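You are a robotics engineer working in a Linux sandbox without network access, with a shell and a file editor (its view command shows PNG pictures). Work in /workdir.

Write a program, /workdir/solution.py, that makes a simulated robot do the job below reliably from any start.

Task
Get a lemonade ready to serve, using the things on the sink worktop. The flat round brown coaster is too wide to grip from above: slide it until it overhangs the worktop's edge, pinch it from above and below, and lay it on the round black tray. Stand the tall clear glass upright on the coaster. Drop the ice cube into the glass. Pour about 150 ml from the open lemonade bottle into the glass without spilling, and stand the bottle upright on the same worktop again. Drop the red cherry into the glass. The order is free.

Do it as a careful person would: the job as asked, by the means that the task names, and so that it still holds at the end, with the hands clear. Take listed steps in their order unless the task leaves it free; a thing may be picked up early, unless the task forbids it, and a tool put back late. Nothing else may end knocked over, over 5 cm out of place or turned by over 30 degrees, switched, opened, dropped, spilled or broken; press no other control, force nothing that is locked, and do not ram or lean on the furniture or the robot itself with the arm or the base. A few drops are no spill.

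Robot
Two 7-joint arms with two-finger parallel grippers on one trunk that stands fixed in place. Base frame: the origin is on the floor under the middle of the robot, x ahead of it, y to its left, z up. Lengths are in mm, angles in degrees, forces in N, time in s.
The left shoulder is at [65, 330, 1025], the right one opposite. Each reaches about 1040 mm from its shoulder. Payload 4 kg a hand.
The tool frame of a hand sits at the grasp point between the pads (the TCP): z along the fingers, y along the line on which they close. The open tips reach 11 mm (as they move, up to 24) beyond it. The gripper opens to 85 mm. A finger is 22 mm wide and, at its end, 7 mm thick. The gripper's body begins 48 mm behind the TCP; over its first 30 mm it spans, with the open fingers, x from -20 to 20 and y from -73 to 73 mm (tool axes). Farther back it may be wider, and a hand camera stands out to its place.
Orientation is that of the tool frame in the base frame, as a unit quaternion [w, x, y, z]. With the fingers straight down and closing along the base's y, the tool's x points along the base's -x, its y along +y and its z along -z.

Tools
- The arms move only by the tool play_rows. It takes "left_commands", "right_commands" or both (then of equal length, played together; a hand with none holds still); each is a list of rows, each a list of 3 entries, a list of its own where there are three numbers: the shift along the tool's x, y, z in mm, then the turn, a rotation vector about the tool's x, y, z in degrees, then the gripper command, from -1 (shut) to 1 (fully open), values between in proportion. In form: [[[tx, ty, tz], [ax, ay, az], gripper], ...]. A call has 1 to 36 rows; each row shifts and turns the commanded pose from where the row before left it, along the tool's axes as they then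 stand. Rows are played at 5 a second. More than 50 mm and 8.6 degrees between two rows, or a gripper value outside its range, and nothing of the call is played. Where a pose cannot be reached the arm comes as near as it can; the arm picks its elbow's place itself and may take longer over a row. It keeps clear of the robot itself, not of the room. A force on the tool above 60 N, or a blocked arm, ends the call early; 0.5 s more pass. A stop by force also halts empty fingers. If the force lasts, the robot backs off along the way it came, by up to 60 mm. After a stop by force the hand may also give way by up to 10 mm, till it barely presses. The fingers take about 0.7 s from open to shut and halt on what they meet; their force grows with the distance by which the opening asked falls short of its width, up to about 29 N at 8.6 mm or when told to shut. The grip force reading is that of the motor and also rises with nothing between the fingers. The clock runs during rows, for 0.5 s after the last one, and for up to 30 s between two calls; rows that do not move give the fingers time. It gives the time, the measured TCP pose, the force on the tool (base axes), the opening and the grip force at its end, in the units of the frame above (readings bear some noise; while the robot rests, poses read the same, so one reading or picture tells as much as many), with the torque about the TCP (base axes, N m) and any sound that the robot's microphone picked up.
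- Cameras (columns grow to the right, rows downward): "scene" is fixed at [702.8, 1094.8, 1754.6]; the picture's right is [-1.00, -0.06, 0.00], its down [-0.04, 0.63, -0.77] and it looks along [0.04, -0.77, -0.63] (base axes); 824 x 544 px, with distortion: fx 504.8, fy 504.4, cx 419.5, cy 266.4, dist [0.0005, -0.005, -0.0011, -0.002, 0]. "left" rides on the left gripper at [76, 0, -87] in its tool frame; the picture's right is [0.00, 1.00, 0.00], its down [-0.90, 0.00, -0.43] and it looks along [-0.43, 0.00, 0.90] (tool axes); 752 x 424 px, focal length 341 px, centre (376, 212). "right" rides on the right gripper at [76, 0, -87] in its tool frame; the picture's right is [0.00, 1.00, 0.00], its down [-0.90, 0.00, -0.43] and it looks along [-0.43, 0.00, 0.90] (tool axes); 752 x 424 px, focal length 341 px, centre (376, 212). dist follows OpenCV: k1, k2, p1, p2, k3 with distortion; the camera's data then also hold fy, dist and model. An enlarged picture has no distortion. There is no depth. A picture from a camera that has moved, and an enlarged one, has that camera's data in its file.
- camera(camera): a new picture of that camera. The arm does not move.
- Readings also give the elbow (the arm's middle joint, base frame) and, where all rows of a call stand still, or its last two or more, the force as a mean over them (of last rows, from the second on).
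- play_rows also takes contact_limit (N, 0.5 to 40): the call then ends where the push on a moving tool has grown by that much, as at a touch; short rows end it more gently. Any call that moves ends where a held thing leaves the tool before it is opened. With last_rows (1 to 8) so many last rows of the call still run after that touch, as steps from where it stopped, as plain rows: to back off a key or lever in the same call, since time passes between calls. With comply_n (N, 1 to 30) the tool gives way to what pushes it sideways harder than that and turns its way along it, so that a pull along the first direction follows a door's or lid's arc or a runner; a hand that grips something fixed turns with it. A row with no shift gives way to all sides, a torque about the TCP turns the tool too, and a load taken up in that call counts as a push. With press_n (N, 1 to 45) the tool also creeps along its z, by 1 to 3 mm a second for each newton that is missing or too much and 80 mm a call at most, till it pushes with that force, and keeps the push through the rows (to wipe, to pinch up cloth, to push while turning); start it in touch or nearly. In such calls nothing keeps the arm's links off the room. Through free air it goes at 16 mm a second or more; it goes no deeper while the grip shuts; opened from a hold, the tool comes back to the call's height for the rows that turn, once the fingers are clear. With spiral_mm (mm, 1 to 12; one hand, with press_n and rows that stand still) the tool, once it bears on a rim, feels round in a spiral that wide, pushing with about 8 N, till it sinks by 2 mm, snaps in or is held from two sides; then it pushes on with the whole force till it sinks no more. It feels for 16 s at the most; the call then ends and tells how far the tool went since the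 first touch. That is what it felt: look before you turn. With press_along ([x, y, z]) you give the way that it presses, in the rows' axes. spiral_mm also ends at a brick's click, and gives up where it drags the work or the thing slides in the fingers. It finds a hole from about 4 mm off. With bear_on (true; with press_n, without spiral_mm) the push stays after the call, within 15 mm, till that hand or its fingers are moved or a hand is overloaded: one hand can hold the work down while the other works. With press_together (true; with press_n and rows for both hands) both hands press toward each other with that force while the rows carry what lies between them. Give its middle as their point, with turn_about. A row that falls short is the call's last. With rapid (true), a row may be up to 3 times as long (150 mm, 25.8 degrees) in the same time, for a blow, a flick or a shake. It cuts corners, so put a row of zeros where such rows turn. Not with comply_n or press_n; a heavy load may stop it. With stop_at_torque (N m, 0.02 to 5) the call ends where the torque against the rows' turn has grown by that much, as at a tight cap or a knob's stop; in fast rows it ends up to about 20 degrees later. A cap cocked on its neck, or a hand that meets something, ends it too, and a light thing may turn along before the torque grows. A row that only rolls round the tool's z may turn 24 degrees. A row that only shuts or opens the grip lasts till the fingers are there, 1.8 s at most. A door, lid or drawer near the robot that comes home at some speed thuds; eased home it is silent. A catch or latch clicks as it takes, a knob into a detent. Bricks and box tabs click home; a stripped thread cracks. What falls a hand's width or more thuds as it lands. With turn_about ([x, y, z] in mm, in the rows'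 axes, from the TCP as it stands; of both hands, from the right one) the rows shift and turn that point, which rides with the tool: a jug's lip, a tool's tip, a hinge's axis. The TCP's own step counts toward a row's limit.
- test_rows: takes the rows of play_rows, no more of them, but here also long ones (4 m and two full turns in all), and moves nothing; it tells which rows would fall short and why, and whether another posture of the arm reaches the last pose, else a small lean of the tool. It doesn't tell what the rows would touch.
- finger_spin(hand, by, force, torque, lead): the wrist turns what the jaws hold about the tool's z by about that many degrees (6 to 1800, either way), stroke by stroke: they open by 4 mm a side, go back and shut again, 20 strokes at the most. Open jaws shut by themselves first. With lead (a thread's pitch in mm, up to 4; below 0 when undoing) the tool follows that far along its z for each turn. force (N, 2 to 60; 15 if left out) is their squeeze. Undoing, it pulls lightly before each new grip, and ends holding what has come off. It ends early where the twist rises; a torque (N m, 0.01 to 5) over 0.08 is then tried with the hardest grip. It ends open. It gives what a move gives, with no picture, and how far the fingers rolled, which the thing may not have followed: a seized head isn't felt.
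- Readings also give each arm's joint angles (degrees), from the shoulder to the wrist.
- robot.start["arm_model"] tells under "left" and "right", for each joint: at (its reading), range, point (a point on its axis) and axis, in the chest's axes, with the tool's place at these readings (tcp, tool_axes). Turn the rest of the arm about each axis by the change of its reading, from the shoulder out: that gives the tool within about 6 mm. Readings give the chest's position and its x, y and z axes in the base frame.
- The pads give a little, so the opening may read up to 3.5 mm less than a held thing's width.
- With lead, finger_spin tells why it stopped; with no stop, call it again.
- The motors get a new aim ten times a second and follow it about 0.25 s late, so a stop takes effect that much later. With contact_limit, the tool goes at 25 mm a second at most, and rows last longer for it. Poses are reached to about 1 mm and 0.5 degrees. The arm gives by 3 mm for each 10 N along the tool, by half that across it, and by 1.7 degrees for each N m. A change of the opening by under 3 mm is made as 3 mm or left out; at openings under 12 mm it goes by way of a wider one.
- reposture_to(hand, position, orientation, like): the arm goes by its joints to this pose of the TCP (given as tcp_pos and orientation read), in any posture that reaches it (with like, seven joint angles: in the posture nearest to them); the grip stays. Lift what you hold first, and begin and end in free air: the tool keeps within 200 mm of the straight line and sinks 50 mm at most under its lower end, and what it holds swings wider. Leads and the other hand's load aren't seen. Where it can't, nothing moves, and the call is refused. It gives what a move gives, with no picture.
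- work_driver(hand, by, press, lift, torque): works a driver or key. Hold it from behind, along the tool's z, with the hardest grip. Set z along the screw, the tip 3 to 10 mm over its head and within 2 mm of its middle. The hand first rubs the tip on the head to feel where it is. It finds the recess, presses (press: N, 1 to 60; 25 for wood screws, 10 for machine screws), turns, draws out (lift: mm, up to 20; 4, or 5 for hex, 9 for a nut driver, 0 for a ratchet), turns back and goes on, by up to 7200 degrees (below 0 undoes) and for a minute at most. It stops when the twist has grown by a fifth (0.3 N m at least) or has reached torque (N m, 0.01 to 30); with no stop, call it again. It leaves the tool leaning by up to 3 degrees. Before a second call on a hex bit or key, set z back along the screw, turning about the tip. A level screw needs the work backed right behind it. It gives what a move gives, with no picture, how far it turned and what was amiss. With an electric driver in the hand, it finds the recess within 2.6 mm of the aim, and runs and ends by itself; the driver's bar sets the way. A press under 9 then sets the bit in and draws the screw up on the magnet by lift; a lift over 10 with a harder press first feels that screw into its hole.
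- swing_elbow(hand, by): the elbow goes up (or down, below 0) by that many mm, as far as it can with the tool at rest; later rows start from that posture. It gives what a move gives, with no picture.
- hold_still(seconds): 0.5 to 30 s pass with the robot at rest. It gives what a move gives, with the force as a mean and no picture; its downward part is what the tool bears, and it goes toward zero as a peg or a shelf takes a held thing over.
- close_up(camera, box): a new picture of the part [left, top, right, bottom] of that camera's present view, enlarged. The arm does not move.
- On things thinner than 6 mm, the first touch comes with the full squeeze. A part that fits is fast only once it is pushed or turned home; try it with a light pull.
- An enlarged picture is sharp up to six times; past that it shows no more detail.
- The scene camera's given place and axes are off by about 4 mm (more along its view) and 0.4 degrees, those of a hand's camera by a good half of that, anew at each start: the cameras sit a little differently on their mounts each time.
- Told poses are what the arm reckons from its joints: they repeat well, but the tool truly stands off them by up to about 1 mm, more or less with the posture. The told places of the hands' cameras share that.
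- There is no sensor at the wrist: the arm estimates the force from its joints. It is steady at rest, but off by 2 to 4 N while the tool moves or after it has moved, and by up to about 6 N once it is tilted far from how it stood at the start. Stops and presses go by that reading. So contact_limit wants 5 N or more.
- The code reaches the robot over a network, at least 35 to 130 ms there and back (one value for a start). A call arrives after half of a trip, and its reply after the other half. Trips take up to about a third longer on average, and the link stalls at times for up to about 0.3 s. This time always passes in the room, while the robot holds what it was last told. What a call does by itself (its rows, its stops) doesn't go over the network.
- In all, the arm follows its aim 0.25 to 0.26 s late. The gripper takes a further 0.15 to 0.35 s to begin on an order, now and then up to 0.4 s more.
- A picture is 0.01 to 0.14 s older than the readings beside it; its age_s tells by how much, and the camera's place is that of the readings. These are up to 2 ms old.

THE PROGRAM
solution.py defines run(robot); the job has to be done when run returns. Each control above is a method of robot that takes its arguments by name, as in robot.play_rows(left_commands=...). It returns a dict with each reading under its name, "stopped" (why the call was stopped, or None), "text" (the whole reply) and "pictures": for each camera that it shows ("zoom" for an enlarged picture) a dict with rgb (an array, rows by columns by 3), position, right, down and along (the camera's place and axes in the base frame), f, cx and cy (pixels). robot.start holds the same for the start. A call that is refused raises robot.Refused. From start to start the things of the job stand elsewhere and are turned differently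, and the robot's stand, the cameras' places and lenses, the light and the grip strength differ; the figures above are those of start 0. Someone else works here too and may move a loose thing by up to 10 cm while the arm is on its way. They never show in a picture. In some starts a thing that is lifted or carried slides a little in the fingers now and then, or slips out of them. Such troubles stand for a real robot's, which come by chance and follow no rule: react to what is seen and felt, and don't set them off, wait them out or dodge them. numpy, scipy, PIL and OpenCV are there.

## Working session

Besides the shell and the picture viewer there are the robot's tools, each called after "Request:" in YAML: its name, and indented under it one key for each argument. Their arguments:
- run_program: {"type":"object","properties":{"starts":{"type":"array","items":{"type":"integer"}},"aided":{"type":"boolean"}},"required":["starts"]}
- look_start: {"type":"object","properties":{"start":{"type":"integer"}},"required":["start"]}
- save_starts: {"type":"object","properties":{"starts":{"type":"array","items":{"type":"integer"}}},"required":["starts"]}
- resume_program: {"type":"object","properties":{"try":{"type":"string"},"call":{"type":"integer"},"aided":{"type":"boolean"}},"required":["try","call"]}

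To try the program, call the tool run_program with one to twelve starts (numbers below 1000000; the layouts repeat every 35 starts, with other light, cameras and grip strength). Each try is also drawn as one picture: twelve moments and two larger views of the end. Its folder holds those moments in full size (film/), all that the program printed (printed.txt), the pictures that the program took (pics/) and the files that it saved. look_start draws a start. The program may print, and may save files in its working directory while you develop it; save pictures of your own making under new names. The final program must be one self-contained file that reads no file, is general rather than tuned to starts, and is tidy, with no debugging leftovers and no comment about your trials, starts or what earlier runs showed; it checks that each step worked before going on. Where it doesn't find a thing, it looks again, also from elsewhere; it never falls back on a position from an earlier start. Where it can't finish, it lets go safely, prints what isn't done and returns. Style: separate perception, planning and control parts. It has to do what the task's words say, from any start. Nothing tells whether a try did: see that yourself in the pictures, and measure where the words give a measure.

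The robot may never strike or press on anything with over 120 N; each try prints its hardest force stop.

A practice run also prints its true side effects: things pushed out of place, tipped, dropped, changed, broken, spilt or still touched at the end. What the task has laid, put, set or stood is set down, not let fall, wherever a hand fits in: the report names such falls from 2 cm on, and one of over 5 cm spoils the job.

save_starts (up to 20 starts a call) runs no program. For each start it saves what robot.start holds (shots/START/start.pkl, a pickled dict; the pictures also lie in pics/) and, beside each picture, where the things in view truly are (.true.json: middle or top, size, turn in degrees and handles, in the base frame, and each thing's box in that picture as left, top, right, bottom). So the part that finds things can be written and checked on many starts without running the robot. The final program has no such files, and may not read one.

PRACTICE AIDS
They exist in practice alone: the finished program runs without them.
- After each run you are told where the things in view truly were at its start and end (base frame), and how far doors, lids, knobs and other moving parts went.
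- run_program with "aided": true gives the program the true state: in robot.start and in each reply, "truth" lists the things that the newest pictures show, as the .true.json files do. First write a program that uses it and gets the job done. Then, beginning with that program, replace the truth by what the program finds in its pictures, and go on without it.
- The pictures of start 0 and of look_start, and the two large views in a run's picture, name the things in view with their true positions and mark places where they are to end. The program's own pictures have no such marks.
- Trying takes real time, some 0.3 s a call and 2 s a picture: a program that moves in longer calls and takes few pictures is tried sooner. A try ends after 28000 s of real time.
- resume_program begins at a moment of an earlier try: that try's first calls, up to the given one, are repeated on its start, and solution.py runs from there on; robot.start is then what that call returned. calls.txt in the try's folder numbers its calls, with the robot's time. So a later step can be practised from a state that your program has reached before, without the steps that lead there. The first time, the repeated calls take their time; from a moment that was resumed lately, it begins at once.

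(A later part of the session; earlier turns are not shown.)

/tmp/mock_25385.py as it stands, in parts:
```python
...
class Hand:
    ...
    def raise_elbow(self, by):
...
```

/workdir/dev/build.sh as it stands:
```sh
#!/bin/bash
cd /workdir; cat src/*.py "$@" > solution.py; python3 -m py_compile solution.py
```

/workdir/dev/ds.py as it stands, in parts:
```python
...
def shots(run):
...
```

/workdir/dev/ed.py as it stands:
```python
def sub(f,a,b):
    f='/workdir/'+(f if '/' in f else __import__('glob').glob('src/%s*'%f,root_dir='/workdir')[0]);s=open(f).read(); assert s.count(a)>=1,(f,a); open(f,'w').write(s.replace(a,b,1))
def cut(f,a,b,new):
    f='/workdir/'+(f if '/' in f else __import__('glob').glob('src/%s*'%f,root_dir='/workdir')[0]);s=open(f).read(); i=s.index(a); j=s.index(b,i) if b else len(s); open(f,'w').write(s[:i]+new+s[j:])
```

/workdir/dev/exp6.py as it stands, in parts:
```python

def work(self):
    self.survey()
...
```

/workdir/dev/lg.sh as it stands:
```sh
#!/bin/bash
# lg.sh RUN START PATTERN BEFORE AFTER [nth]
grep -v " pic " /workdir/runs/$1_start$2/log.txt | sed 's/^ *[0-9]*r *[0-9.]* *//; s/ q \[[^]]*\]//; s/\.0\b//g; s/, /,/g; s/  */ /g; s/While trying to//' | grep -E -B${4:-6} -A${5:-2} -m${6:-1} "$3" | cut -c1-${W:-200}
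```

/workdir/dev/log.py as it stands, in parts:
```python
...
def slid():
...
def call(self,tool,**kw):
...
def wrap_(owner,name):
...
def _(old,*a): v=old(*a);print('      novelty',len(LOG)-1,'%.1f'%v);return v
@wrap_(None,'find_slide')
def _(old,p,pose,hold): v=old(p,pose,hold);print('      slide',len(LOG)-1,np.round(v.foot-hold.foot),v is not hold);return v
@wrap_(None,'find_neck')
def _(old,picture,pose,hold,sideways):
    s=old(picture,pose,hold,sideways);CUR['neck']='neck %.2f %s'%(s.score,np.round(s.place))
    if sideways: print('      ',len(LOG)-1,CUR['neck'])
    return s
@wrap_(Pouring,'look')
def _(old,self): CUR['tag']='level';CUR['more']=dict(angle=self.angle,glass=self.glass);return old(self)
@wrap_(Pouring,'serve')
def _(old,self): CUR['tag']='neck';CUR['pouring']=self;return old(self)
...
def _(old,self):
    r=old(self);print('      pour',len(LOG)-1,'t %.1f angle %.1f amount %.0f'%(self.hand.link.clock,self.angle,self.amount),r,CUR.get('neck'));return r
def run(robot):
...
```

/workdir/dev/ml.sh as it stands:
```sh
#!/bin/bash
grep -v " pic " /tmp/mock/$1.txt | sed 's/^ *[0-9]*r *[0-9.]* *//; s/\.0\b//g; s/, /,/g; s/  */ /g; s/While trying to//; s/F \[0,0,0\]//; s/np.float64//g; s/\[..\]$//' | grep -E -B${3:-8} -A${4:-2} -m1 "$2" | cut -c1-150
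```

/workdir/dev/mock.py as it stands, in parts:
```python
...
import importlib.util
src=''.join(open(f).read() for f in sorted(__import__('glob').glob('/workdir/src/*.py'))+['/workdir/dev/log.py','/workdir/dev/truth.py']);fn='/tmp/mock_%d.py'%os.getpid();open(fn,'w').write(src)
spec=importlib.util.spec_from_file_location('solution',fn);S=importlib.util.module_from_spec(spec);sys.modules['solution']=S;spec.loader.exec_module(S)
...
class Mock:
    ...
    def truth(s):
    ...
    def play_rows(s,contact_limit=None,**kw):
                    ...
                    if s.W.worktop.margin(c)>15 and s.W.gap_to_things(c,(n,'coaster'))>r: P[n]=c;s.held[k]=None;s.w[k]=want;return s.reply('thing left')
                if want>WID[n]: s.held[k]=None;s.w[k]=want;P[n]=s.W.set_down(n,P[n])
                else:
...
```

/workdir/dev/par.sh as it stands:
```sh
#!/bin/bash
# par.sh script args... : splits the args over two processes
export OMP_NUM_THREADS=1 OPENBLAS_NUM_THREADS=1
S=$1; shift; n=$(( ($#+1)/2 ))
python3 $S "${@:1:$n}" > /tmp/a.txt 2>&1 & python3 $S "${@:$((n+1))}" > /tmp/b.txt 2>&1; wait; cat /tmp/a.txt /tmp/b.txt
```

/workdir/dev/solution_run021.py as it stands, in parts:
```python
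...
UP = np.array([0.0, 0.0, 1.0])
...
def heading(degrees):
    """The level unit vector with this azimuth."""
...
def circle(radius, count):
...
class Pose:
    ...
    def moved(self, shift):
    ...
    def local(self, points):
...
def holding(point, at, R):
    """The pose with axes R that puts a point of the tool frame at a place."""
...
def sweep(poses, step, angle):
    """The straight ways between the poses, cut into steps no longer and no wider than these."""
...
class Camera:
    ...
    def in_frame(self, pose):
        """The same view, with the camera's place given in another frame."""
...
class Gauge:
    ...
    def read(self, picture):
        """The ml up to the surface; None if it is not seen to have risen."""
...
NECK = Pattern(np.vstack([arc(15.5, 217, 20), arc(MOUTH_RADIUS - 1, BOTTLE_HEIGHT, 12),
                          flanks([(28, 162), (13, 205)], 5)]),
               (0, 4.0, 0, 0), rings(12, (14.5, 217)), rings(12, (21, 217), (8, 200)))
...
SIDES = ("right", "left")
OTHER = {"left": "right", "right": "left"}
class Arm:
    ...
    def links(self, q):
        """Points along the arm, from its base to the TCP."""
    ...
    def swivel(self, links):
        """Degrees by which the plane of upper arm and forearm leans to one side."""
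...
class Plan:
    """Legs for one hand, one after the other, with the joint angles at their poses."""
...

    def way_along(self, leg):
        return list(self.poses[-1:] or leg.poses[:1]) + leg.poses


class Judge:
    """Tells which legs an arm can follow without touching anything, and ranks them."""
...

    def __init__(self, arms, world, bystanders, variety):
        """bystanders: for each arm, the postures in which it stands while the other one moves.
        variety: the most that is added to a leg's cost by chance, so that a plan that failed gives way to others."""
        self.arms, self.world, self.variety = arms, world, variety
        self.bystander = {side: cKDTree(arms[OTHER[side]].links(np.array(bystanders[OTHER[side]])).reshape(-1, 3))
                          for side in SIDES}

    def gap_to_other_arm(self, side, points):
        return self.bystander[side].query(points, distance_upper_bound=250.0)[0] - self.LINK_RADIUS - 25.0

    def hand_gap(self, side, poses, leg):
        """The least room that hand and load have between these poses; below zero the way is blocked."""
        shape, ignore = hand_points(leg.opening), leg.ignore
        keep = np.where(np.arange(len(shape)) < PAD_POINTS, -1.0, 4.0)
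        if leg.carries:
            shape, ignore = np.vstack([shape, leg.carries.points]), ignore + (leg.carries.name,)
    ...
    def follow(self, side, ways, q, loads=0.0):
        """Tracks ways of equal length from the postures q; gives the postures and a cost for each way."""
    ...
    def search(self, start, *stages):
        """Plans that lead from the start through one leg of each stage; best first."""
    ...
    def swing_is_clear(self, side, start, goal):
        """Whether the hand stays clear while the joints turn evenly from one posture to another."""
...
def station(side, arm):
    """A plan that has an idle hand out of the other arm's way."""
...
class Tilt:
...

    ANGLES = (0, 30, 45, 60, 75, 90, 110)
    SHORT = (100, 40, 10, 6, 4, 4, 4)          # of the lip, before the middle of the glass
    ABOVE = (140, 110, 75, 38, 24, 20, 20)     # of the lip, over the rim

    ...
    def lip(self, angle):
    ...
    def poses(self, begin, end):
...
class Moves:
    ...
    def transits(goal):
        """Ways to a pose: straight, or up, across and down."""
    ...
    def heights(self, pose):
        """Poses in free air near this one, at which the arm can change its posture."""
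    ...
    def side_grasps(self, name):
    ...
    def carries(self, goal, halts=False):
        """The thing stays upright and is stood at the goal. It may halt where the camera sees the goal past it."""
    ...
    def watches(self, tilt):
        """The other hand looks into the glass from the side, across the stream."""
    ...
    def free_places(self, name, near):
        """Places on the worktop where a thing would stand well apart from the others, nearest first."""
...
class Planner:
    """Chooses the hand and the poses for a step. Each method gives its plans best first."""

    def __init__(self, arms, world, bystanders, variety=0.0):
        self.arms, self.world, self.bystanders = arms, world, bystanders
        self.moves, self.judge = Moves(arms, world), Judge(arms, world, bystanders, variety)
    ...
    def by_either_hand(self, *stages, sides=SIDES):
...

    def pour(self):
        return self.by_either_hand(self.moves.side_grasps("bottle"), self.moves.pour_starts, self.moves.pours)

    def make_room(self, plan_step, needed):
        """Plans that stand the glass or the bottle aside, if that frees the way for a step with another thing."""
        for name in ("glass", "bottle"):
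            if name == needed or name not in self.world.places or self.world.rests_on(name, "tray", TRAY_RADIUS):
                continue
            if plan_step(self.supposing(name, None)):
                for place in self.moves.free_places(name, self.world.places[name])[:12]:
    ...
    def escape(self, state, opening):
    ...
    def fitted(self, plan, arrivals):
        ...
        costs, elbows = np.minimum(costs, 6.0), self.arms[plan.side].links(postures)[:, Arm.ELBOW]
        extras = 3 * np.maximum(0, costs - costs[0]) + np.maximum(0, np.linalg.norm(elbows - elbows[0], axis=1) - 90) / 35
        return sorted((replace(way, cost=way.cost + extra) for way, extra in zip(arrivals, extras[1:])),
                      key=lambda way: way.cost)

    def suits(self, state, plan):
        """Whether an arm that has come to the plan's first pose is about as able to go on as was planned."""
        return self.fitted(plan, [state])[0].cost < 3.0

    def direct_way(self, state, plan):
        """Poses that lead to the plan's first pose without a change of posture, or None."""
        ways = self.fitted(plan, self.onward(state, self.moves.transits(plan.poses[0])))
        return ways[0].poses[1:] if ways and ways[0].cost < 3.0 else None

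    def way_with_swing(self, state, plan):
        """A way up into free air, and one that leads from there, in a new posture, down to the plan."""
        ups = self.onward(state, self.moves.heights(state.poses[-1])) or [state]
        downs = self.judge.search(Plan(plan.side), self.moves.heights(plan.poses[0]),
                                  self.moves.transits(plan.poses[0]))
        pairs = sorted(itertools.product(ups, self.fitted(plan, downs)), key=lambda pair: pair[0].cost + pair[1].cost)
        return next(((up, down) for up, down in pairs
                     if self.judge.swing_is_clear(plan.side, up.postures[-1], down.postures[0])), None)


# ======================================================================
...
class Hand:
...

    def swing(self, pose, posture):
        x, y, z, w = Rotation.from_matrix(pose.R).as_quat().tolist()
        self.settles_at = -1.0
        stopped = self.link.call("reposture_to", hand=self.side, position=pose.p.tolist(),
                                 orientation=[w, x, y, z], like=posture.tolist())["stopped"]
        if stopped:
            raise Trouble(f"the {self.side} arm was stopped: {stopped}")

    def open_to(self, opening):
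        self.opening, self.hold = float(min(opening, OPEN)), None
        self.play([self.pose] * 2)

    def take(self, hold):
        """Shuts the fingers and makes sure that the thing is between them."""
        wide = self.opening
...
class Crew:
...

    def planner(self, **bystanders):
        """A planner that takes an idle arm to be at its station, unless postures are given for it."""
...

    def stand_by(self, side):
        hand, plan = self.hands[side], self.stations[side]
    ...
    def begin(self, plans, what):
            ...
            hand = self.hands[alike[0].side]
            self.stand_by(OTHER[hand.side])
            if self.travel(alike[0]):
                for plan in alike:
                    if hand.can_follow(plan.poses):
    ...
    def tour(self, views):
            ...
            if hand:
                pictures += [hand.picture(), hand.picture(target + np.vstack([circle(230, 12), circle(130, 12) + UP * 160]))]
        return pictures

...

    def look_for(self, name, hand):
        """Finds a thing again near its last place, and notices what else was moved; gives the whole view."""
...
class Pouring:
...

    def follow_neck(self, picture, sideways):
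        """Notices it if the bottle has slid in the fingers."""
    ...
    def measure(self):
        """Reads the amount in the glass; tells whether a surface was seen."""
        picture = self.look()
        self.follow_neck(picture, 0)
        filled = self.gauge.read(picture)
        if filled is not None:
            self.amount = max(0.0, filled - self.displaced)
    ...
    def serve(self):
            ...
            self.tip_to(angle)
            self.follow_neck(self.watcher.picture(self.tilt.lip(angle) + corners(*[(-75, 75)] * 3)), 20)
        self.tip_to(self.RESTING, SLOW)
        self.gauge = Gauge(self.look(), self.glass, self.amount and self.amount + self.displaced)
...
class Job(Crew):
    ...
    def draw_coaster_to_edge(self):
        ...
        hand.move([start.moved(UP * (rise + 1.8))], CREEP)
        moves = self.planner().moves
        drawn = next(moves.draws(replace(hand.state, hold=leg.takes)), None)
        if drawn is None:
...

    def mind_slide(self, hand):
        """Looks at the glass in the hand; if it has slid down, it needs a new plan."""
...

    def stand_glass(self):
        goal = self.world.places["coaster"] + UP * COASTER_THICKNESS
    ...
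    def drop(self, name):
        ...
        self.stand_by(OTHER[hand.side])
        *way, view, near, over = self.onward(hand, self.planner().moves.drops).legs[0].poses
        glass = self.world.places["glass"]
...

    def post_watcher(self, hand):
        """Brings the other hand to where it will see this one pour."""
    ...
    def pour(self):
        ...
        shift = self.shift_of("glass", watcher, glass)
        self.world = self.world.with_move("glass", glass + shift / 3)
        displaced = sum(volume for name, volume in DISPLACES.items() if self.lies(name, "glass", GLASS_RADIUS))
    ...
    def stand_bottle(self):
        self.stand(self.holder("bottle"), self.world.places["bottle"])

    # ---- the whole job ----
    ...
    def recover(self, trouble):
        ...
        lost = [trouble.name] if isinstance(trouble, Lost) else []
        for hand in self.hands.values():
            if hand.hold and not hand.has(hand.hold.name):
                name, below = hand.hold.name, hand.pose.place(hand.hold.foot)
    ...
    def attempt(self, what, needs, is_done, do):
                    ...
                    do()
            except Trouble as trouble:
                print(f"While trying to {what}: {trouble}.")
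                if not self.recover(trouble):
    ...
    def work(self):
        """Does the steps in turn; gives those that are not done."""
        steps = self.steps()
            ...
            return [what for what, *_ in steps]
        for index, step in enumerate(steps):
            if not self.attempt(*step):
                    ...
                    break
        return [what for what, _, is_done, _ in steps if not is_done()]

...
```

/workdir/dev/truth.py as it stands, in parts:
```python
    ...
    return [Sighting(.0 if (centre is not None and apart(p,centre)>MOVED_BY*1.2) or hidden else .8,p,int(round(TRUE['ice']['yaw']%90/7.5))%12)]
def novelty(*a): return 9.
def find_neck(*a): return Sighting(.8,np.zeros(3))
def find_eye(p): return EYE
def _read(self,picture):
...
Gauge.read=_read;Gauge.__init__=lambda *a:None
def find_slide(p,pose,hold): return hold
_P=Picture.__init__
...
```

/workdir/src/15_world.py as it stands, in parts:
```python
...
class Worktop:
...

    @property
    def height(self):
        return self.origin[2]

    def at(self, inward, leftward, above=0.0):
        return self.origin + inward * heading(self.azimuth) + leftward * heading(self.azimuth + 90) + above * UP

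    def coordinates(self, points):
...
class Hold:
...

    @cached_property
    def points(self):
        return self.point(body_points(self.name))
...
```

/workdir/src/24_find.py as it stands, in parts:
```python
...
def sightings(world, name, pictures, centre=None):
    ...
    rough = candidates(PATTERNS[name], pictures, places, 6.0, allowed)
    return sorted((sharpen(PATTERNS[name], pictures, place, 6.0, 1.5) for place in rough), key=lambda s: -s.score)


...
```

View /workdir/dev/v.png

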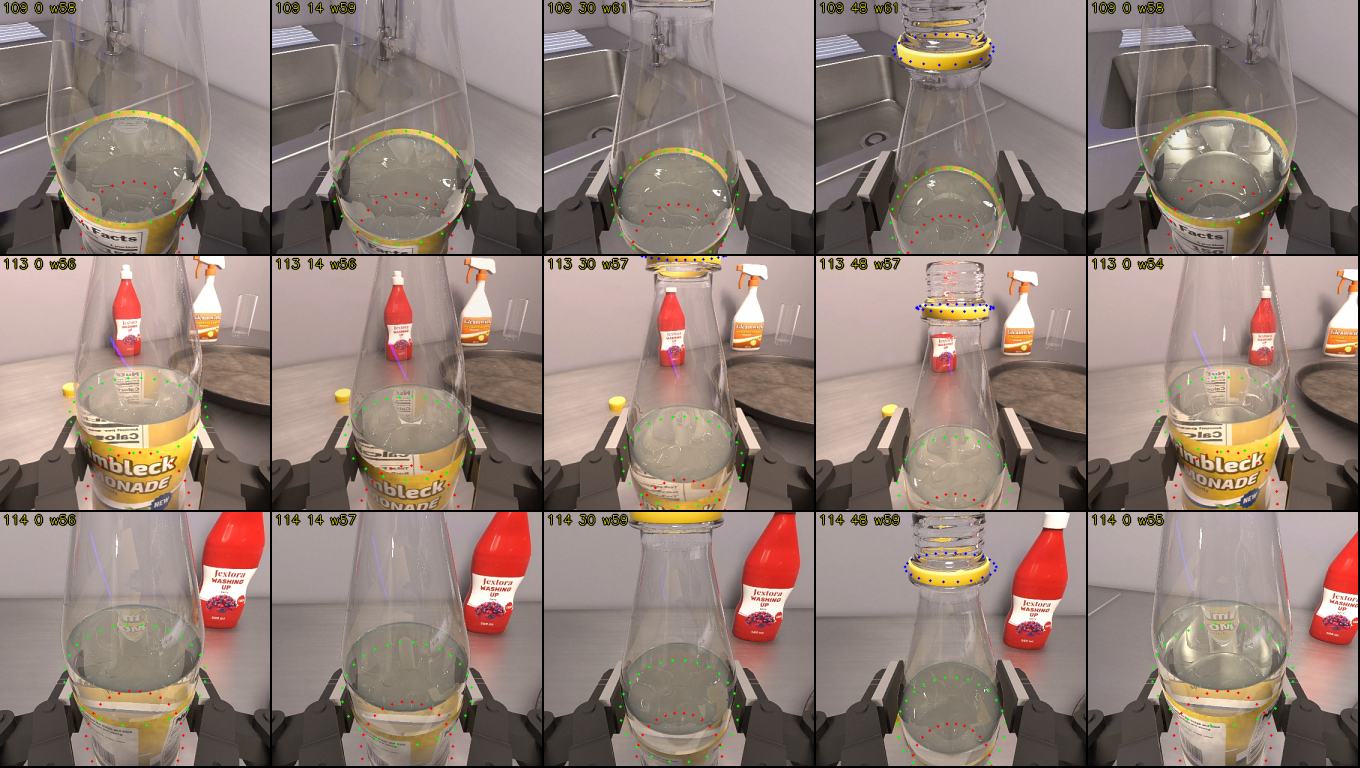

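```bash
cd /workdir && cat > dev/t_held2.py <<'E'
import sys;sys.path.insert(0,'/workdir/dev')
from t_held import *
def prof(l):
    P,h=frame(l);pat=S.NECK if h.name=='bottle' else S.PATTERNS['glass'][0]
    sh=np.array([z*S.UP+a*S.heading(h.azimuth) for z in np.arange(-85,7.) for a in np.arange(-6,7,2.)]);s,seen=pat.match(P,sh,1.5);s=s*(seen>.15)
    i=s.argmax();o=np.abs(sh[:,2]-sh[i,2])>8
    return '%d/%d %.2f(%.2f) s%.1f'%(sh[i,2],sh[i]@S.heading(h.azimuth),s[i],s[o].max(),seen[i])
for name in('bottle','glass'):
    R={}
    for l,dz in held(name): R.setdefault(l['run'][-3:],[]).append('%d:'%dz+prof(l))
    for k,v in R.items(): print(name,k,*v[:4],'|',*v[7:10],sep='  ')
L=shots('021_start110');print(prof(L[53]))
for r in sorted(glob.glob('/workdir/runs/02[01]_*')):
    L=shots(r);print(*[prof(L[int(k)]) for k in re.findall(r' slide (\d+)',open(r+'/log.txt').read())],end=' | ')
E
python3 dev/t_held2.py; python3 dev/ds.py 023_start109 3 .6 13 15 17 14 16 18
```

```text
bottle  108  0:-15/-4 0.08(0.00) s0.2  14:-16/6 0.16(0.00) s0.2  30:-32/6 0.70(0.06) s0.4  48:-52/6 0.59(0.17) s1.0  |  0:-16/-6 0.16(0.13) s0.2  0:-15/-4 0.29(0.08) s0.2  0:-15/-6 0.16(0.06) s0.2
bottle  109  0:-80/-1 0.30(0.17) s1.0  14:-22/0 0.23(0.17) s0.2  30:-35/5 0.43(0.09) s0.4  48:-51/3 0.61(0.19) s0.8  |  0:-85/5 0.41(0.18) s1.0  0:-80/-1 0.40(0.14) s1.0  0:-80/-1 0.39(0.20) s1.0
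bottle  112  0:-85/-6 0.22(0.14) s1.0  14:-22/4 0.13(0.00) s0.2  30:-34/6 0.66(0.07) s0.7  48:-55/6 0.67(0.11) s1.0  |  0:-83/-6 0.14(0.12) s1.0  0:-21/-6 0.21(0.15) s0.2  0:-85/-6 0.16(0.13) s1.0
bottle  113  0:-15/-6 0.14(0.02) s0.2  14:-18/6 0.11(0.00) s0.2  30:-32/3 0.55(0.04) s0.7  48:-51/6 0.56(0.00) s1.0  |  0:-16/0 0.13(0.12) s0.2  0:-17/1 0.14(0.10) s0.2  0:-13/3 0.11(0.09) s0.2
bottle  114  0:-16/-2 0.22(0.00) s0.2  14:-20/5 0.23(0.00) s0.2  30:-34/5 0.64(0.07) s0.6  48:-51/5 0.57(0.20) s1.0  |  0:-15/-5 0.23(0.07) s0.2  0:-85/-5 0.00(0.00) s1.0  0:-19/-5 0.25(0.11) s0.2
bottle  120  0:-83/-6 0.21(0.11) s1.0  14:-29/-6 0.11(0.08) s0.2  30:-32/6 0.54(0.08) s0.7  48:-52/6 0.56(0.06) s1.0  |  0:-83/-6 0.20(0.20) s1.0  0:-83/-6 0.29(0.15) s1.0  0:-83/-6 0.22(0.16) s1.0
glass  108  0:1/-2 0.78(0.36) s0.9  14:-13/-2 0.82(0.52) s0.8  30:-29/-2 0.83(0.34) s0.7  48:-48/-2 0.80(0.36) s0.6  |  0:1/-2 0.77(0.41) s0.9  0:1/-2 0.78(0.37) s0.9  0:1/-2 0.81(0.38) s0.9
glass  109  0:-3/-4 0.78(0.27) s0.7  14:-18/-2 0.73(0.30) s0.7  30:-34/-2 0.66(0.38) s0.7  48:-54/-2 0.64(0.40) s0.7  |  0:-4/-2 0.80(0.33) s0.7  0:-3/-4 0.80(0.24) s0.7  0:-3/-4 0.80(0.20) s0.7
glass  112  0:0/0 0.73(0.38) s0.9  14:-14/0 0.82(0.48) s0.8  30:-30/-2 0.83(0.31) s0.7  48:-48/-2 0.80(0.45) s0.6  |  0:0/0 0.80(0.40) s0.9  0:0/0 0.76(0.36) s0.9  0:0/0 0.75(0.39) s0.9
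glass  113  0:0/0 0.81(0.32) s0.9  14:-14/0 0.88(0.48) s0.8  30:-30/0 0.89(0.40) s0.7  48:-48/0 0.84(0.39) s0.6  |  0:0/0 0.81(0.31) s0.9  0:0/0 0.81(0.34) s0.9  0:0/0 0.81(0.37) s0.9
glass  114  0:0/0 0.80(0.38) s0.9  14:-14/-2 0.85(0.51) s0.8  30:-29/-2 0.88(0.35) s0.7  48:-47/-2 0.83(0.52) s0.6  |  0:0/2 0.76(0.38) s0.9  0:1/0 0.81(0.40) s0.9  0:1/0 0.80(0.38) s0.9
glass  120  0:-3/0 0.83(0.37) s0.9  14:-17/0 0.87(0.47) s0.8  30:-32/-2 0.88(0.35) s0.6  48:-51/0 0.82(0.44) s0.6  |  0:-2/0 0.84(0.37) s0.9  0:-3/2 0.86(0.41) s0.9  0:-3/2 0.85(0.36) s0.9
-68/6 0.75(0.40) s0.7
-1/1 0.76(0.38) s0.9 | 2/-6 0.80(0.34) s0.8 | 0/-2 0.79(0.40) s0.9 | -7/0 0.73(0.37) s0.9 | 0/-2 0.73(0.34) s0.9 | 2/0 0.77(0.30) s0.9 | 1/0 0.74(0.24) s0.8 | -4/2 0.63(0.46) s0.7 | -3/0 0.76(0.22) s0.7 | -1/2 0.77(0.39) s0.9 | 0/4 0.76(0.31) s0.9 | 1/-1 0.79(0.42) s0.8 | 1/0 0.75(0.37) s0.9 | -68/6 0.75(0.40) s0.7 | -7/0 0.81(0.38) s0.9 | 0/-2 0.73(0.35) s0.9 | 1/0 0.72(0.40) s0.9 | 2/2 0.74(0.37) s0.9 | 1/-2 0.75(0.45) s0.9 | 0/0 0.69(0.43) s0.9 | 1/0 0.72(0.36) s0.9 | -1/-1 0.73(0.22) s0.7 | 
```

View /workdir/dev/v.png

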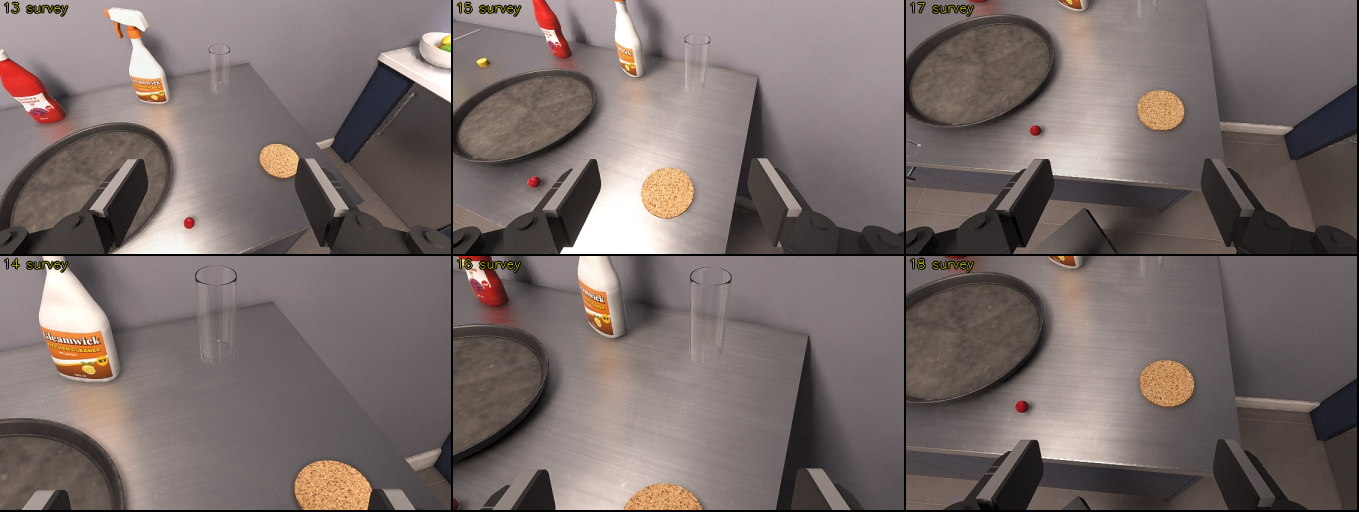

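```bash
cd /workdir && W=260 dev/lg.sh 023 109 "inspect 17" 22 3; grep " survey [a-z]" runs/023_start109/log.txt | grep -v " pic " | cut -c250-600
```

```text
15.7 l repo 0 [289,657,1270] F [2,-2,1] w 85.2 0.1 
21.2 r play 22 [462,-133,1242] F [0,1,0] w 85.2 0 
25.2 r play 10 [489,-157,1249] F [-1,3,0] w 85.2 0.1 
30 r play 13 [289,-658,1269] F [0,2,0] w 85.2 0.1 
34.6 l play 17 [701,56,1247] F [1,0,-4] w 85.2 0.1 
37.5 l play 3 [677,82,1241] F [-2,-2,-3] w 85.2 0 
43.5 l play 18 [288,658,1272] F [2,-2,-2] w 85.2 0.1 
45.6 r play 6 [183,-413,1241] F [-1,1,-1] w 85.2 0.1 
46.8 r play 1 [183,-413,1270] F [-1,1,-2] w 85.2 0.1 
49.8 r repo 0 [249,-458,1270] F [-2,2,-1] w 85.2 0 
50.8 r play 2 [182,-413,1242] F [0,0,0] w 85.2 0 
53 r play 3 [205,-439,1249] F [-2,1,-1] w 85.2 0 
54.9 r play 1 [205,-439,1270] F [-2,2,-1] w 85.2 0 
65.7 r repo 0 [60,-762,1270] F [0,3,0] w 85.2 0 
66.9 r play 3 [60,-681,1183] F [-1,3,0] w 85.2 0.1 
69.8 r play 3 [60,-763,1270] F [-2,3,-1] w 85.2 0.1 
71.7 r repo 0 [58,-611,1270] F [0,2,0] w 85.2 0 
72.9 r play 3 [60,-531,1175] F [0,2,-1] w 85.2 0.2 
104.6 r play 3 [58,-612,1270] F [-1,2,0] w 85.2 0 
 REFUSED reposture_to reposture_to was refused: it found no way there; nothing moved
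 REFUSED reposture_to reposture_to was refused: it found no way there; nothing moved
 REFUSED reposture_to reposture_to was refused: it found no way there; nothing moved
 inspect 17 ice [ 426. -281. 910.] False 0.44 0.37 
109.8 r play 8 [299,-622,1026] F [0,2,0] w 85.2 0.1 
114.4 r play 6 [297,-620,1270] F [-1,2,-1] w 85.2 0.1 
125.9 r repo 0 [422,-459,1270] F [-1,1,0] w 85.2 0 
0.58 0.18 [427.0, -283.0, 910.0]; top [ 375. -300.  910.] -45.0 -551.0 659.0 clutter [[514.0, 138.0], [479.0, -167.0]] eyes [[-3.8, 2.4, 4.0], [-1.0, 0.0, 5.0]]
```

```bash
cd /workdir && for r in runs/0{09,1,2}*; do f=$r/log.txt; [ -f $f ] || f=$r/printed.txt; if grep -q -E "no longer|load is gone|has left|slipped|left the" $f; then echo == $r; grep -v " pic " $f | grep -B3 -m2 -E "play.*(no longer|load is gone|has left|slipped|left the)" | sed 's/^ *[0-9]*r *[0-9.]* *//; s/ q \[[^]]*\]//; s/\.0\b//g; s/, /,/g; s/  */ /g' | cut -c1-150; fi; done
```

```text
== runs/009_start1
== runs/009_start4
== runs/010_start12
458.4 r play 4 [540,-254,972] F [0,0,0] w 55.9 0 
462.8 r play 18 [558,-231,938] F [0,1,2] w 55.9 0 
464.5 r play 1 [558,-231,938] F [0,1,1] w 18.2 4 
468.6 r play 14 [652,-82,1128] F [0,0,0] w 17.1 0.1 stopped in row 14 (right hand): the held thing left the tool; the commanded pose is now the measur
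== runs/012_start0
582.8 l play 15 [538,49,1192] F [0,1,4] w 85.1 0 cherry[-1,-1,-2] t15 
 inspect 204 glass [770. 49. 920.] True 0.72 0.45 [-2,0,0]
588 l play 15 [290,657,1269] F [2,3,-1] w 85.1 0 cherry[-1,-1,-2] t15 
593 r play 15 [614,-34,1043] F [-1,-3,-3] w 17.1 0.1 cherry[-77,-87,-102] t130 stopped in row 15 (right hand): the held thing left the tool; the comma
== runs/012_start15
425.4 r play 4 [646,-133,978] F [1,1,0] w 55.9 0.1 ['head pan,tilt: [3.4,45]']
429.6 r play 18 [661,-108,944] F [0,0,1] w 55.9 0.1 ['head pan,tilt: [3.4,45]']
431 r play 1 [661,-107,944] F [0,0,0] w 19.1 3.7 ['head pan,tilt: [3.4,45]']
433.7 r play 23 [661,-108,1112] F [1,1,-1] w 17.2 0.1 cherry[131,19,-169] t175 stopped in row 9 (right hand): the held thing left the tool; the comman
== runs/012_start26
158.3 r play 1 [120,-579,912] F [-2,0,2] w 5.9 34.2 
165 r play 29 [553,-522,1174] F [0,-2,1] w 5.9 34.2 coaster[3,6,-4] t40 
 look 37 lay_coaster:tray 0.74 0.36 err [1,3,0]
168 r play 16 [552,-522,1060] F [1,-1,0] w 0 26.4 coaster[-56,-24,-106] t0 stopped in row 10 (right hand): the held thing left the tool; the commanded
== runs/012_start3
129.3 r play 1 [445,-508,913] F [1,1,0] w 6 35.9 
137.1 r play 32 [696,-59,1169] F [0,0,0] w 6 36 coaster[0,1,-3] t40 
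 look 31 lay_coaster:tray 0.71 0.41 err [1,4,0]
141.1 r play 16 [696,-60,1000] F [-1,0,1] w 0 27.5 coaster[1,14,-47] t0 stopped in row 15 (right hand): the held thing left the tool; the commanded po
--
254.2 r play 4 [542,-255,973] F [0,-1,2] w 56.4 0.1 
258.4 r play 18 [560,-232,939] F [1,0,2] w 56.4 0.1 
259.7 r play 1 [560,-232,939] F [1,0,2] w 19.2 4.9 
261.4 r play 23 [560,-232,1015] F [0,1,0] w 17.2 0.1 cherry[-4,-5,-78] t0 stopped in row 5 (right hand): the held thing left the tool; the commanded p
== runs/012_start5
```

```bash
cd /workdir && grep -h -E "held thing left" runs/02[01]*/log.txt | sed 's/^ *[0-9]*r *[0-9.]* *//; s/ q \[[^]]*\]//; s/\.0\b//g; s/, /,/g; s/  */ /g' | cut -c1-130; grep -c "held thing left" runs/02[01]*/log.txt | tr '\n' ' ' | sed 's/runs\///g; s/\/log.txt//g'; for r in $(grep -l "held thing left" runs/02[01]*/log.txt); do echo $r; grep -v " pic " $r | grep -B4 "play.*held thing left" | sed 's/^ *[0-9]*r *[0-9.]* *//; s/ q \[[^]]*\]//; s/\.0\b//g; s/, /,/g; s/  */ /g' | cut -c1-100;done; grep -h "^While" runs/02[01]*/log.txt | sort | uniq -c | sort -rn
```

```text
020_start0:0 020_start10:0 020_start14:0 020_start2:0 020_start21:0 020_start22:0 020_start26:0 020_start30:0 020_start4:0 020_start6:0 021_start106:0 021_start108:0 021_start109:0 021_start110:0 021_start112:0 021_start113:0 021_start114:0 021_start116:0 021_start117:0 021_start118:0 021_start120:0 021_start131:0      19 While trying to pour the lemonade: no way was found to tip the bottle over the glass and watch it.
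     11 While trying to stand the glass on the coaster: no way was found to take the glass.
     11 While trying to stand the bottle on the worktop: the right hand has no way to go on.
      4 While trying to pour the lemonade: the right hand has no way to go on.
      4 While trying to pour the lemonade: the glass is not in sight.
      2 While trying to pour the lemonade: reposture_to was refused: it found no way there; nothing moved.
      2 While trying to lay the coaster on the tray: the coaster or something near it is not where it was.
      2 While trying to drop the ice into the glass: the ice or something near it is not where it was.
      2 While trying to drop the ice into the glass: the ice is not in sight.
      2 While trying to drop the cherry into the glass: the cherry or something near it is not where it was.
      2 While trying to drop the cherry into the glass: the cherry is not in sight.
      1 While trying to stand the glass on the coaster: the coaster is not in sight.
      1 While trying to stand the bottle on the worktop: the bottle met nothing to stand on.
      1 While trying to pour the lemonade: the bottle is not in sight.
      1 While trying to lay the coaster on the tray: the left hand was stopped: stopped in row 15 (left hand): the arm was blocked (arm near the robot's body); the commanded pose is now the measured one.
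      1 While trying to lay the coaster on the tray: the glass was in the way.
      1 While trying to lay the coaster on the tray: the coaster is not in sight.
      1 While trying to lay the coaster on the tray: reposture_to was refused: it found no way there; nothing moved.
      1 While trying to drop the ice into the glass: the fingers shut to 0 mm and did not hold the ice.
      1 While trying to drop the ice into the glass: reposture_to was refused: it found no way there; nothing moved.
      1 While trying to drop the cherry into the glass: the fingers shut to 18 mm and did not hold the cherry.
      1 While trying to drop the cherry into the glass: the fingers shut to 17 mm and did not hold the cherry.
```

```bash
cd /workdir && python3 - <<'E'
import sys;sys.path.insert(0,'dev')
from ed import *
# perception
cut('24','def find_slide','def novelty','')
cut('26','def find_neck','',  '''def find_slide(picture, pose, hold, sideways):
    """How far the held glass or bottle is seen off its place in the hand: along itself, and along the fingers."""
    pattern = NECK if hold.name == "bottle" else PATTERNS[hold.name][0]
    shifts = np.array([along * UP + across * heading(hold.azimuth) for along in np.arange(-76.0, 25.0)
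                       for across in np.arange(-sideways, sideways + 1.0, 1.5)])
    scores, seen = pattern.match(picture.in_frame(Pose(pose.place(hold.foot), pose.R @ hold.upright.T)), shifts, 1.5)
    scores *= seen > 0.3
    best = shifts[scores.argmax()]
    return best if scores.max() > 0.48 and np.linalg.norm(best) > 3.5 else np.zeros(3)
''')
sub('24','''    return sorted((sharpen(PATTERNS[name], pictures, place, 6.0, 1.5) for place in rough), key=lambda s: -s.score)
''','''    found = [sharpen(PATTERNS[name], pictures, place, 6.0, 1.5) for place in rough]
    return sorted(found, key=lambda s: -s.score) or [Sighting(0.0, worktop.at(300, 0))]
''')
sub('15','''    @cached_property
    def points''','''    def slid(self, shift):
        return replace(self, foot=self.point(shift))

    @cached_property
    def points''')
# planning
cut('32','    def __init__(self, arms, world, bystanders','    def gap_to_other_arm','''    def __init__(self, arms, world, bystanders, variety):
        """bystanders: for each arm, the plan that it is taken to follow while the other one moves.
        variety: the most that is added to a leg's cost by chance, so that a plan that failed gives way to others."""
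        self.arms, self.world, self.variety = arms, world, variety
        self.bystander = {side: cKDTree(self.bulk(bystanders[OTHER[side]])) for side in SIDES}

    def bulk(self, plan):
        """Points along an arm and along its load, at all poses of a plan."""
        points = list(self.arms[plan.side].links(np.array(plan.postures)))
        if plan.hold:
            axis = plan.hold.point(np.linspace(0 * UP, SHAPES[plan.hold.name][-1][1] * UP, 4))
            points += [pose.place(axis) for pose in plan.poses]
        return np.vstack(points)

''')
sub('32','''    def way_along(self, leg):''','''    @property
    def last_leg(self):
        """The same plan from where its last leg begins."""
        count = len(self.legs[-1].poses) + 1
        return replace(self, poses=self.poses[-count:], postures=self.postures[-count:])

    def way_along(self, leg):''')
sub('34','SHORT = (100, 40, 10, 6, 4, 4, 4)          #','SHORT = (100, 40, 10, 8, 7, 7, 7)          #')
sub('36','''        return self.by_either_hand(self.moves.side_grasps("bottle"), self.moves.pour_starts, self.moves.pours)
''','''        plans = self.by_either_hand(self.moves.side_grasps("bottle"), self.moves.pour_starts, self.moves.pours)
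        return [plan for plan in plans if self.watch(plan)] or plans

    def watch(self, pouring):
        """Plans for the other hand that let it see a pouring and keep out of its way."""
        bystanders = {**self.bystanders, pouring.side: pouring.last_leg}
        return Judge(self.arms, self.world, bystanders, self.judge.variety).search(
            Plan(OTHER[pouring.side]), self.moves.watches(pouring.legs[-1].tilt))
''')
cut('36','        extras = 3 *','        return sorted((replace(way','''        strays = np.linalg.norm(elbows - elbows[0], axis=1)
        extras = 3 * np.maximum(0, costs - costs[0]) + np.maximum(0, strays - 90) / 35
''')
cut('36','    def suits','','''    def suits(self, state, plan):
        """Whether an arm that has come to the plan's first pose is about as able to go on as was planned."""
        return self.fitted(plan, [state])[0].cost < self.SUITABLE

    def direct_way(self, state, plan, limit):
        """Poses that lead to the plan's first pose without a change of posture and within a cost, or None."""
        ways = self.fitted(plan, self.onward(state, self.moves.transits(plan.poses[0])))
        return ways[0].poses[1:] if ways and ways[0].cost < limit else None

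    def ways_with_swing(self, state, plan):
        """A way up into free air, and those that lead from there, in a new posture, down to the plan."""
        downs = self.fitted(plan, self.judge.search(Plan(plan.side), self.moves.heights(plan.poses[0]),
                                                    self.moves.transits(plan.poses[0])))
        options = [(up, [down for down in downs
                         if self.judge.swing_is_clear(plan.side, up.postures[-1], down.postures[0])])
                   for up in self.onward(state, self.moves.heights(state.poses[-1])) or [state]]
        return min(((up, downs) for up, downs in options if downs), key=lambda pair: pair[0].cost + pair[1][0].cost,
                   default=(state, []))
''')
sub('36','''
    def __init__(self, arms, world, bystanders, variety=0.0):''','''
    SUITABLE = 3.0    # the cost up to which a posture is as good as the planned one

    def __init__(self, arms, world, bystanders, variety=0.0):''')
# control
sub('40','''    def open_to(self''','''    def raise_elbow(self):
        self.link.call("swing_elbow", hand=self.side, by=400)

    def open_to(self''')
cut('50','    def planner(self','    def stand_by','''    def planner(self):
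        """A planner that takes an idle arm to be at its station."""
        return self.planner_with({side: hand.state if hand.hold else self.stations[side]
                                  for side, hand in self.hands.items()})

    def present_planner(self):
        return self.planner_with({side: hand.state for side, hand in self.hands.items()})

    def planner_with(self, bystanders):
        return Planner(self.arms, self.world, bystanders, float(np.clip(self.setbacks - 1, 0, 4)) / 2)

    def straighten(self, hand):
        """Raises an elbow that has sunk to one side."""
        arm = self.arms[hand.side]
        if arm.swivel(arm.links(hand.posture[None]))[0] > 35:
            hand.raise_elbow()

    def onward(self, hand, *stages, such_that=bool):
        """The best plan that goes on from where the hand is, and that the robot can follow."""
        self.stand_by(OTHER[hand.side])
        self.straighten(hand)
        for plan in self.present_planner().onward(hand.state, *stages)[:6]:
            if hand.can_follow(plan.poses[1:]) and such_that(plan):
                return plan
        raise Trouble(f"the {hand.side} hand has no way to go on")

    # ---- moving a free hand ----

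    def travel(self, plan):
        """Brings a hand to the plan's first pose, in a posture that suits the plan; tells whether there was a way."""
        hand, planner = self.hands[plan.side], self.present_planner()
        hand.move(planner.escape(hand.state, hand.width), STEADY)
        hand.opening = plan.legs[0].opening
        if self.go_directly(hand, plan, planner.SUITABLE) and planner.suits(hand.state, plan):
            return True
        return self.go_with_swing(hand, plan) or self.go_directly(hand, plan, np.inf)

    def go_directly(self, hand, plan, limit):
        way = self.present_planner().direct_way(hand.state, plan, limit)
        if way is None or not hand.can_follow([*way, *plan.poses[1:]]):
            return False
        hand.move(way)
        self.straighten(hand)
        return True

    def go_with_swing(self, hand, plan):
        up, downs = self.present_planner().ways_with_swing(hand.state, plan)
        hand.move(up.poses[1:])
        for down in downs[:4]:
            if hand.swing(down.poses[0], down.postures[0]):
                hand.move(down.poses[1:])
                self.straighten(hand)
                return True
        return False

''')
cut('40','    def swing(self','    def raise_elbow','''    def swing(self, pose, posture):
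        """Goes by the joints into another posture; tells whether the robot found a way."""
        x, y, z, w = Rotation.from_matrix(pose.R).as_quat().tolist()
        self.settles_at = -1.0
        try:
            stopped = self.link.call("reposture_to", hand=self.side, position=pose.p.tolist(),
                                     orientation=[w, x, y, z], like=posture.tolist())["stopped"]
        except Trouble:
            return False
        if stopped:
            raise Trouble(f"the {self.side} arm was stopped: {stopped}")
        return True

''')
sub('52','''                pictures += [hand.picture(), hand.picture(target + np.vstack([circle(230, 12), circle(130, 12) + UP * 160]))]
''','''                middle = target + np.vstack([circle(230, 12), circle(130, 12) + UP * 160])
                pictures += [hand.picture(), hand.picture(middle)]
''')
# pouring
cut('53','    def follow_neck','    def look','''    def follow_neck(self):
        """Notices it if the bottle has slid in the fingers."""
        picture = self.watcher.picture(self.tilt.lip(self.angle) + corners(*[(-75, 75)] * 3))
        self.hand.hold = self.hand.hold.slid(find_slide(picture, self.hand.measured, self.hand.hold, 21))
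        self.tilt = replace(self.tilt, hold=self.hand.hold)

''')
sub('53','''        picture = self.look()
        self.follow_neck(picture, 0)
        filled = self.gauge.read(picture)
''','''        filled = self.gauge.read(self.look())
''')
sub('53','''            self.follow_neck(self.watcher.picture(self.tilt.lip(angle) + corners(*[(-75, 75)] * 3)), 20)
''','''            self.follow_neck()
''')
# steps
sub('54','''        self.stand_by(OTHER[hand.side])
        moves = self.planner().moves
        carry, lowering''','''        moves = self.planner().moves
        carry, lowering''')
sub('54','''        self.stand_by(OTHER[hand.side])
        *way, view''','''        *way, view''')
cut('54','    def mind_slide','    def stand_glass','''    def carry_upright(self, hand, poses):
        """Carries the glass or the bottle in short stretches, and looks after each whether it has slid down.
        The hand's own camera sees the bottle's neck only when it has slid far."""
        name, planned = hand.hold.name, hand.hold.foot
        for pose in sweep([hand.pose, *poses], 45.0, 13.0)[1:]:
            hand.move([pose], STEADY)
            hand.hold = hand.hold.slid(find_slide(hand.picture(), hand.measured, hand.hold, 6) * UP)
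            if np.linalg.norm(hand.hold.foot - planned) > 10:
                foot = hand.pose.place(hand.hold.foot)
                if foot[2] > self.world.set_down(name, foot)[2] + 10:
                    raise Changed(f"the {name} has slid in the fingers")
                self.set_down(hand)
                raise Lost(name)

    def set_down(self, hand):
        """Lowers what a hand holds till it rests, and lets it go there."""
        name, foot = hand.hold.name, hand.pose.place(hand.hold.foot)
        place = self.world.set_down(name, foot)
        below = hand.pose.moved(place - foot - UP * 35)
        if not hand.feel(below) or (hand.pose.p[2] > below.p[2] + 43 and not hand.feel(below)):
            raise Trouble(f"the {name} met nothing to stand on")
        self.world = self.world.with_move(name, place)
        hand.open_to(OPEN)

    def stand(self, hand, goal, base=None):
        """Stands the held thing at a place, or on a base that is looked at before and after."""
        name, moves, shift = hand.hold.name, self.planner().moves, np.zeros(3)
        carry, release = self.onward(hand, moves.carries(goal, bool(base)), moves.releases).legs
        *way, over, down = carry.poses
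        self.carry_upright(hand, way)
        if base:
            shift = self.shift_of(base, hand, self.world.places[base])
        self.carry_upright(hand, [holding(hand.hold.foot, over.place(carry.carries.foot) + shift, over.R)])
        self.set_down(hand)
        hand.move([pose.moved(hand.pose.p - down.p) for pose in release.poses], STEADY)
        if base:
            self.look_for(base, hand)
        self.look_for(name, hand)

''')
cut('56','    def post_watcher','        self.world = self.world.with_move("glass", glass + shift / 3)','''    def pour(self):
        hand = self.holder("bottle") or self.take_upright("bottle", self.plans_for("bottle", Planner.pour))
        planner, glass = self.planner(), self.world.places["glass"]
        plan = self.onward(hand, planner.moves.pour_starts, planner.moves.pours, such_that=planner.watch)
        carry = plan.legs[0]
        self.carry_upright(hand, carry.poses)
        watcher = self.hands[self.begin(planner.watch(plan), "watch the glass").side]
        shift = self.shift_of("glass", watcher, glass)
''')
sub('56','''        self.stand(self.holder("bottle"), self.world.places["bottle"])
''','''        """The bottle goes back to where it stood, or else to a free place."""
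        home = self.world.places["bottle"]
        places = [home, home, *self.planner().moves.free_places("bottle", home)[::2]]
        self.stand(self.holder("bottle"), places[self.setbacks % len(places)])
''')
cut('56','            except Trouble as trouble:\n                print(f"While','                print(f"While','''            except (Trouble, LookupError, ValueError) as trouble:
''')
cut('56','        for hand in self.hands.values():\n            with suppress(Trouble):','    def work','''        for side, hand in self.hands.items():
            with suppress(Trouble):
                if hand.hold:
                    self.set_down(hand)
                self.stand_by(side)

''')
cut('56','        for index, step in enumerate(steps):','        return [what for what, _, is_done','''        for _ in range(2):
            for index, step in enumerate(steps):
                if not self.attempt(*step):
                    self.let_go()
                    if index < 2:
                        break
''')
sub('56','"""Does the steps in turn; gives those that are not done."""','"""Does the steps in turn, and then once more those that failed; gives those that are not done."""')
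# dev
cut('dev/log.py',"@wrap_(None,'find_slide')","@wrap_(Pouring,'look')",'''@wrap_(None,'find_slide')
def _(old,p,pose,hold,sideways):
    v=old(p,pose,hold,sideways);LOG[-1]['tag']='slide' if sideways<10 else 'neck'
    if v.any() or sideways>10: print('      '+LOG[-1]['tag'],len(LOG)-1,hold.name,np.round(v))
    return v
@wrap_(Job,'recover')
def _(old,self,trouble):
    if not isinstance(trouble,Trouble): print(''.join(traceback.format_exception(trouble)));SHORT.append('BUG')
    return old(self,trouble)
''')
sub('dev/log.py',",r,CUR.get('neck'))",",r)")
sub('dev/truth.py',"def find_neck(*a): return Sighting(.8,np.zeros(3))\n","")
sub('dev/truth.py',"def find_slide(p,pose,hold): return hold","""def find_slide(p,pose,hold,sideways):
    d=(pose.local(JOB[0].link.robot.W.places[hold.name])-hold.foot)@hold.upright.T
    return d*UP if abs(d[2])>(30 if hold.name=='bottle' and sideways<10 else 3.5) else np.zeros(3)""")
sub('dev/mock.py',"                if want>WID[n]:","""                if s.slip and n in('glass','bottle') and n+'slip' not in s.moved and s.rng.random()<.06 and (N.R@up)[2]>.999 and P[n][2]>940:
                    s.moved.add(n+'slip');d=min(s.rng.choice([15,35,80]),P[n][2]-s.W.set_down(n,P[n])[2]);loc=loc-up*d;s.held[k]=(n,loc,up);print('MOCK slide',n,round(d))
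                if want>WID[n]:""")
E
grep -n "planner(\*\*\|\.planner(.\+=" src/*.py; grep -n "Planner(" dev/*.py | head; dev/build.sh dev/log.py; awk 'length>120{print FILENAME": "FNR}' src/*.py; time dev/par.sh dev/mock.py 0 4 26 75 78 80
```

```text
dev/solution_run021.py:1393:        return Planner(self.arms, self.world.with_place(name, place), self.bystanders, self.judge.variety)
dev/solution_run021.py:1678:        return Planner(self.arms, self.world,
dev/t_plan.py:20:    t=time.time();pl=Planner(arms,W,by);out=[]
dev/t_plan.py:32:        w=Planner(arms,pl.world,{**by,p[0].side:p[0].postures[-7:]}).by_either_hand(pl.moves.watches(p[0].legs[-1].tilt),sides=[OTHER[p[0].side]]);out.append('watch '+desc(w))
dev/t_small.py:12:            V=replace(W.with_place(n,c),ice_yaw=rng.uniform(0,90));pl=Planner(arms,V,by);p=pl.drop(n)
src/22_patterns.py: 77
0 OK sim 348 cpu 23 vol 151 swings 8 hits [] []
4 OK sim 394 cpu 41 vol 144 swings 13 hits [] []
26 OK sim 364 cpu 121 vol 152 swings 8 hits [] []
75 OK sim 415 cpu 51 vol 149 swings 14 hits [] ['lay the coaster on the tray: the coaster or something near it is not where it was.', ' 15', 'stand the glass on the coaster: the glass has slid in the fingers.', 'drop the ice into the glass: the left hand was stopped: thing left.', 'drop the cherry into the glass: the cherry or something near it is not where it was.', 'drop the cherry into the glass: the right hand was stopped: thing left.']
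78 FAIL sim 82 cpu 140 vol 0 swings 7 hits [] ['lay the coaster on the tray: the coaster or something near it is not where it was.', 'lay the coaster on the tray: no way was found to take the coaster.', 'lay the coaster on the tray: no way was found to take the coaster.', 'lay the coaster on the tray: no way was found to take the coaster.', 'lay the coaster on the tray: no way was found to take the coaster.', 'lay the coaster on the tray: no way was found to take the coaster.']
80 OK sim 424 cpu 38 vol 151 swings 9 hits [] ['lay the coaster on the tray: the glass or something near it is not where it was.', ' 15', 'stand the glass on the coaster: the glass has slid in the fingers.', 'drop the ice into the glass: the left hand was stopped: thing left.', 'drop the cherry into the glass: the cherry or something near it is not where it was.', 'drop the cherry into the glass: the right hand was stopped: thing left.']
real	3m52.300s
user	6m54.762s
sys	0m0.771s
```

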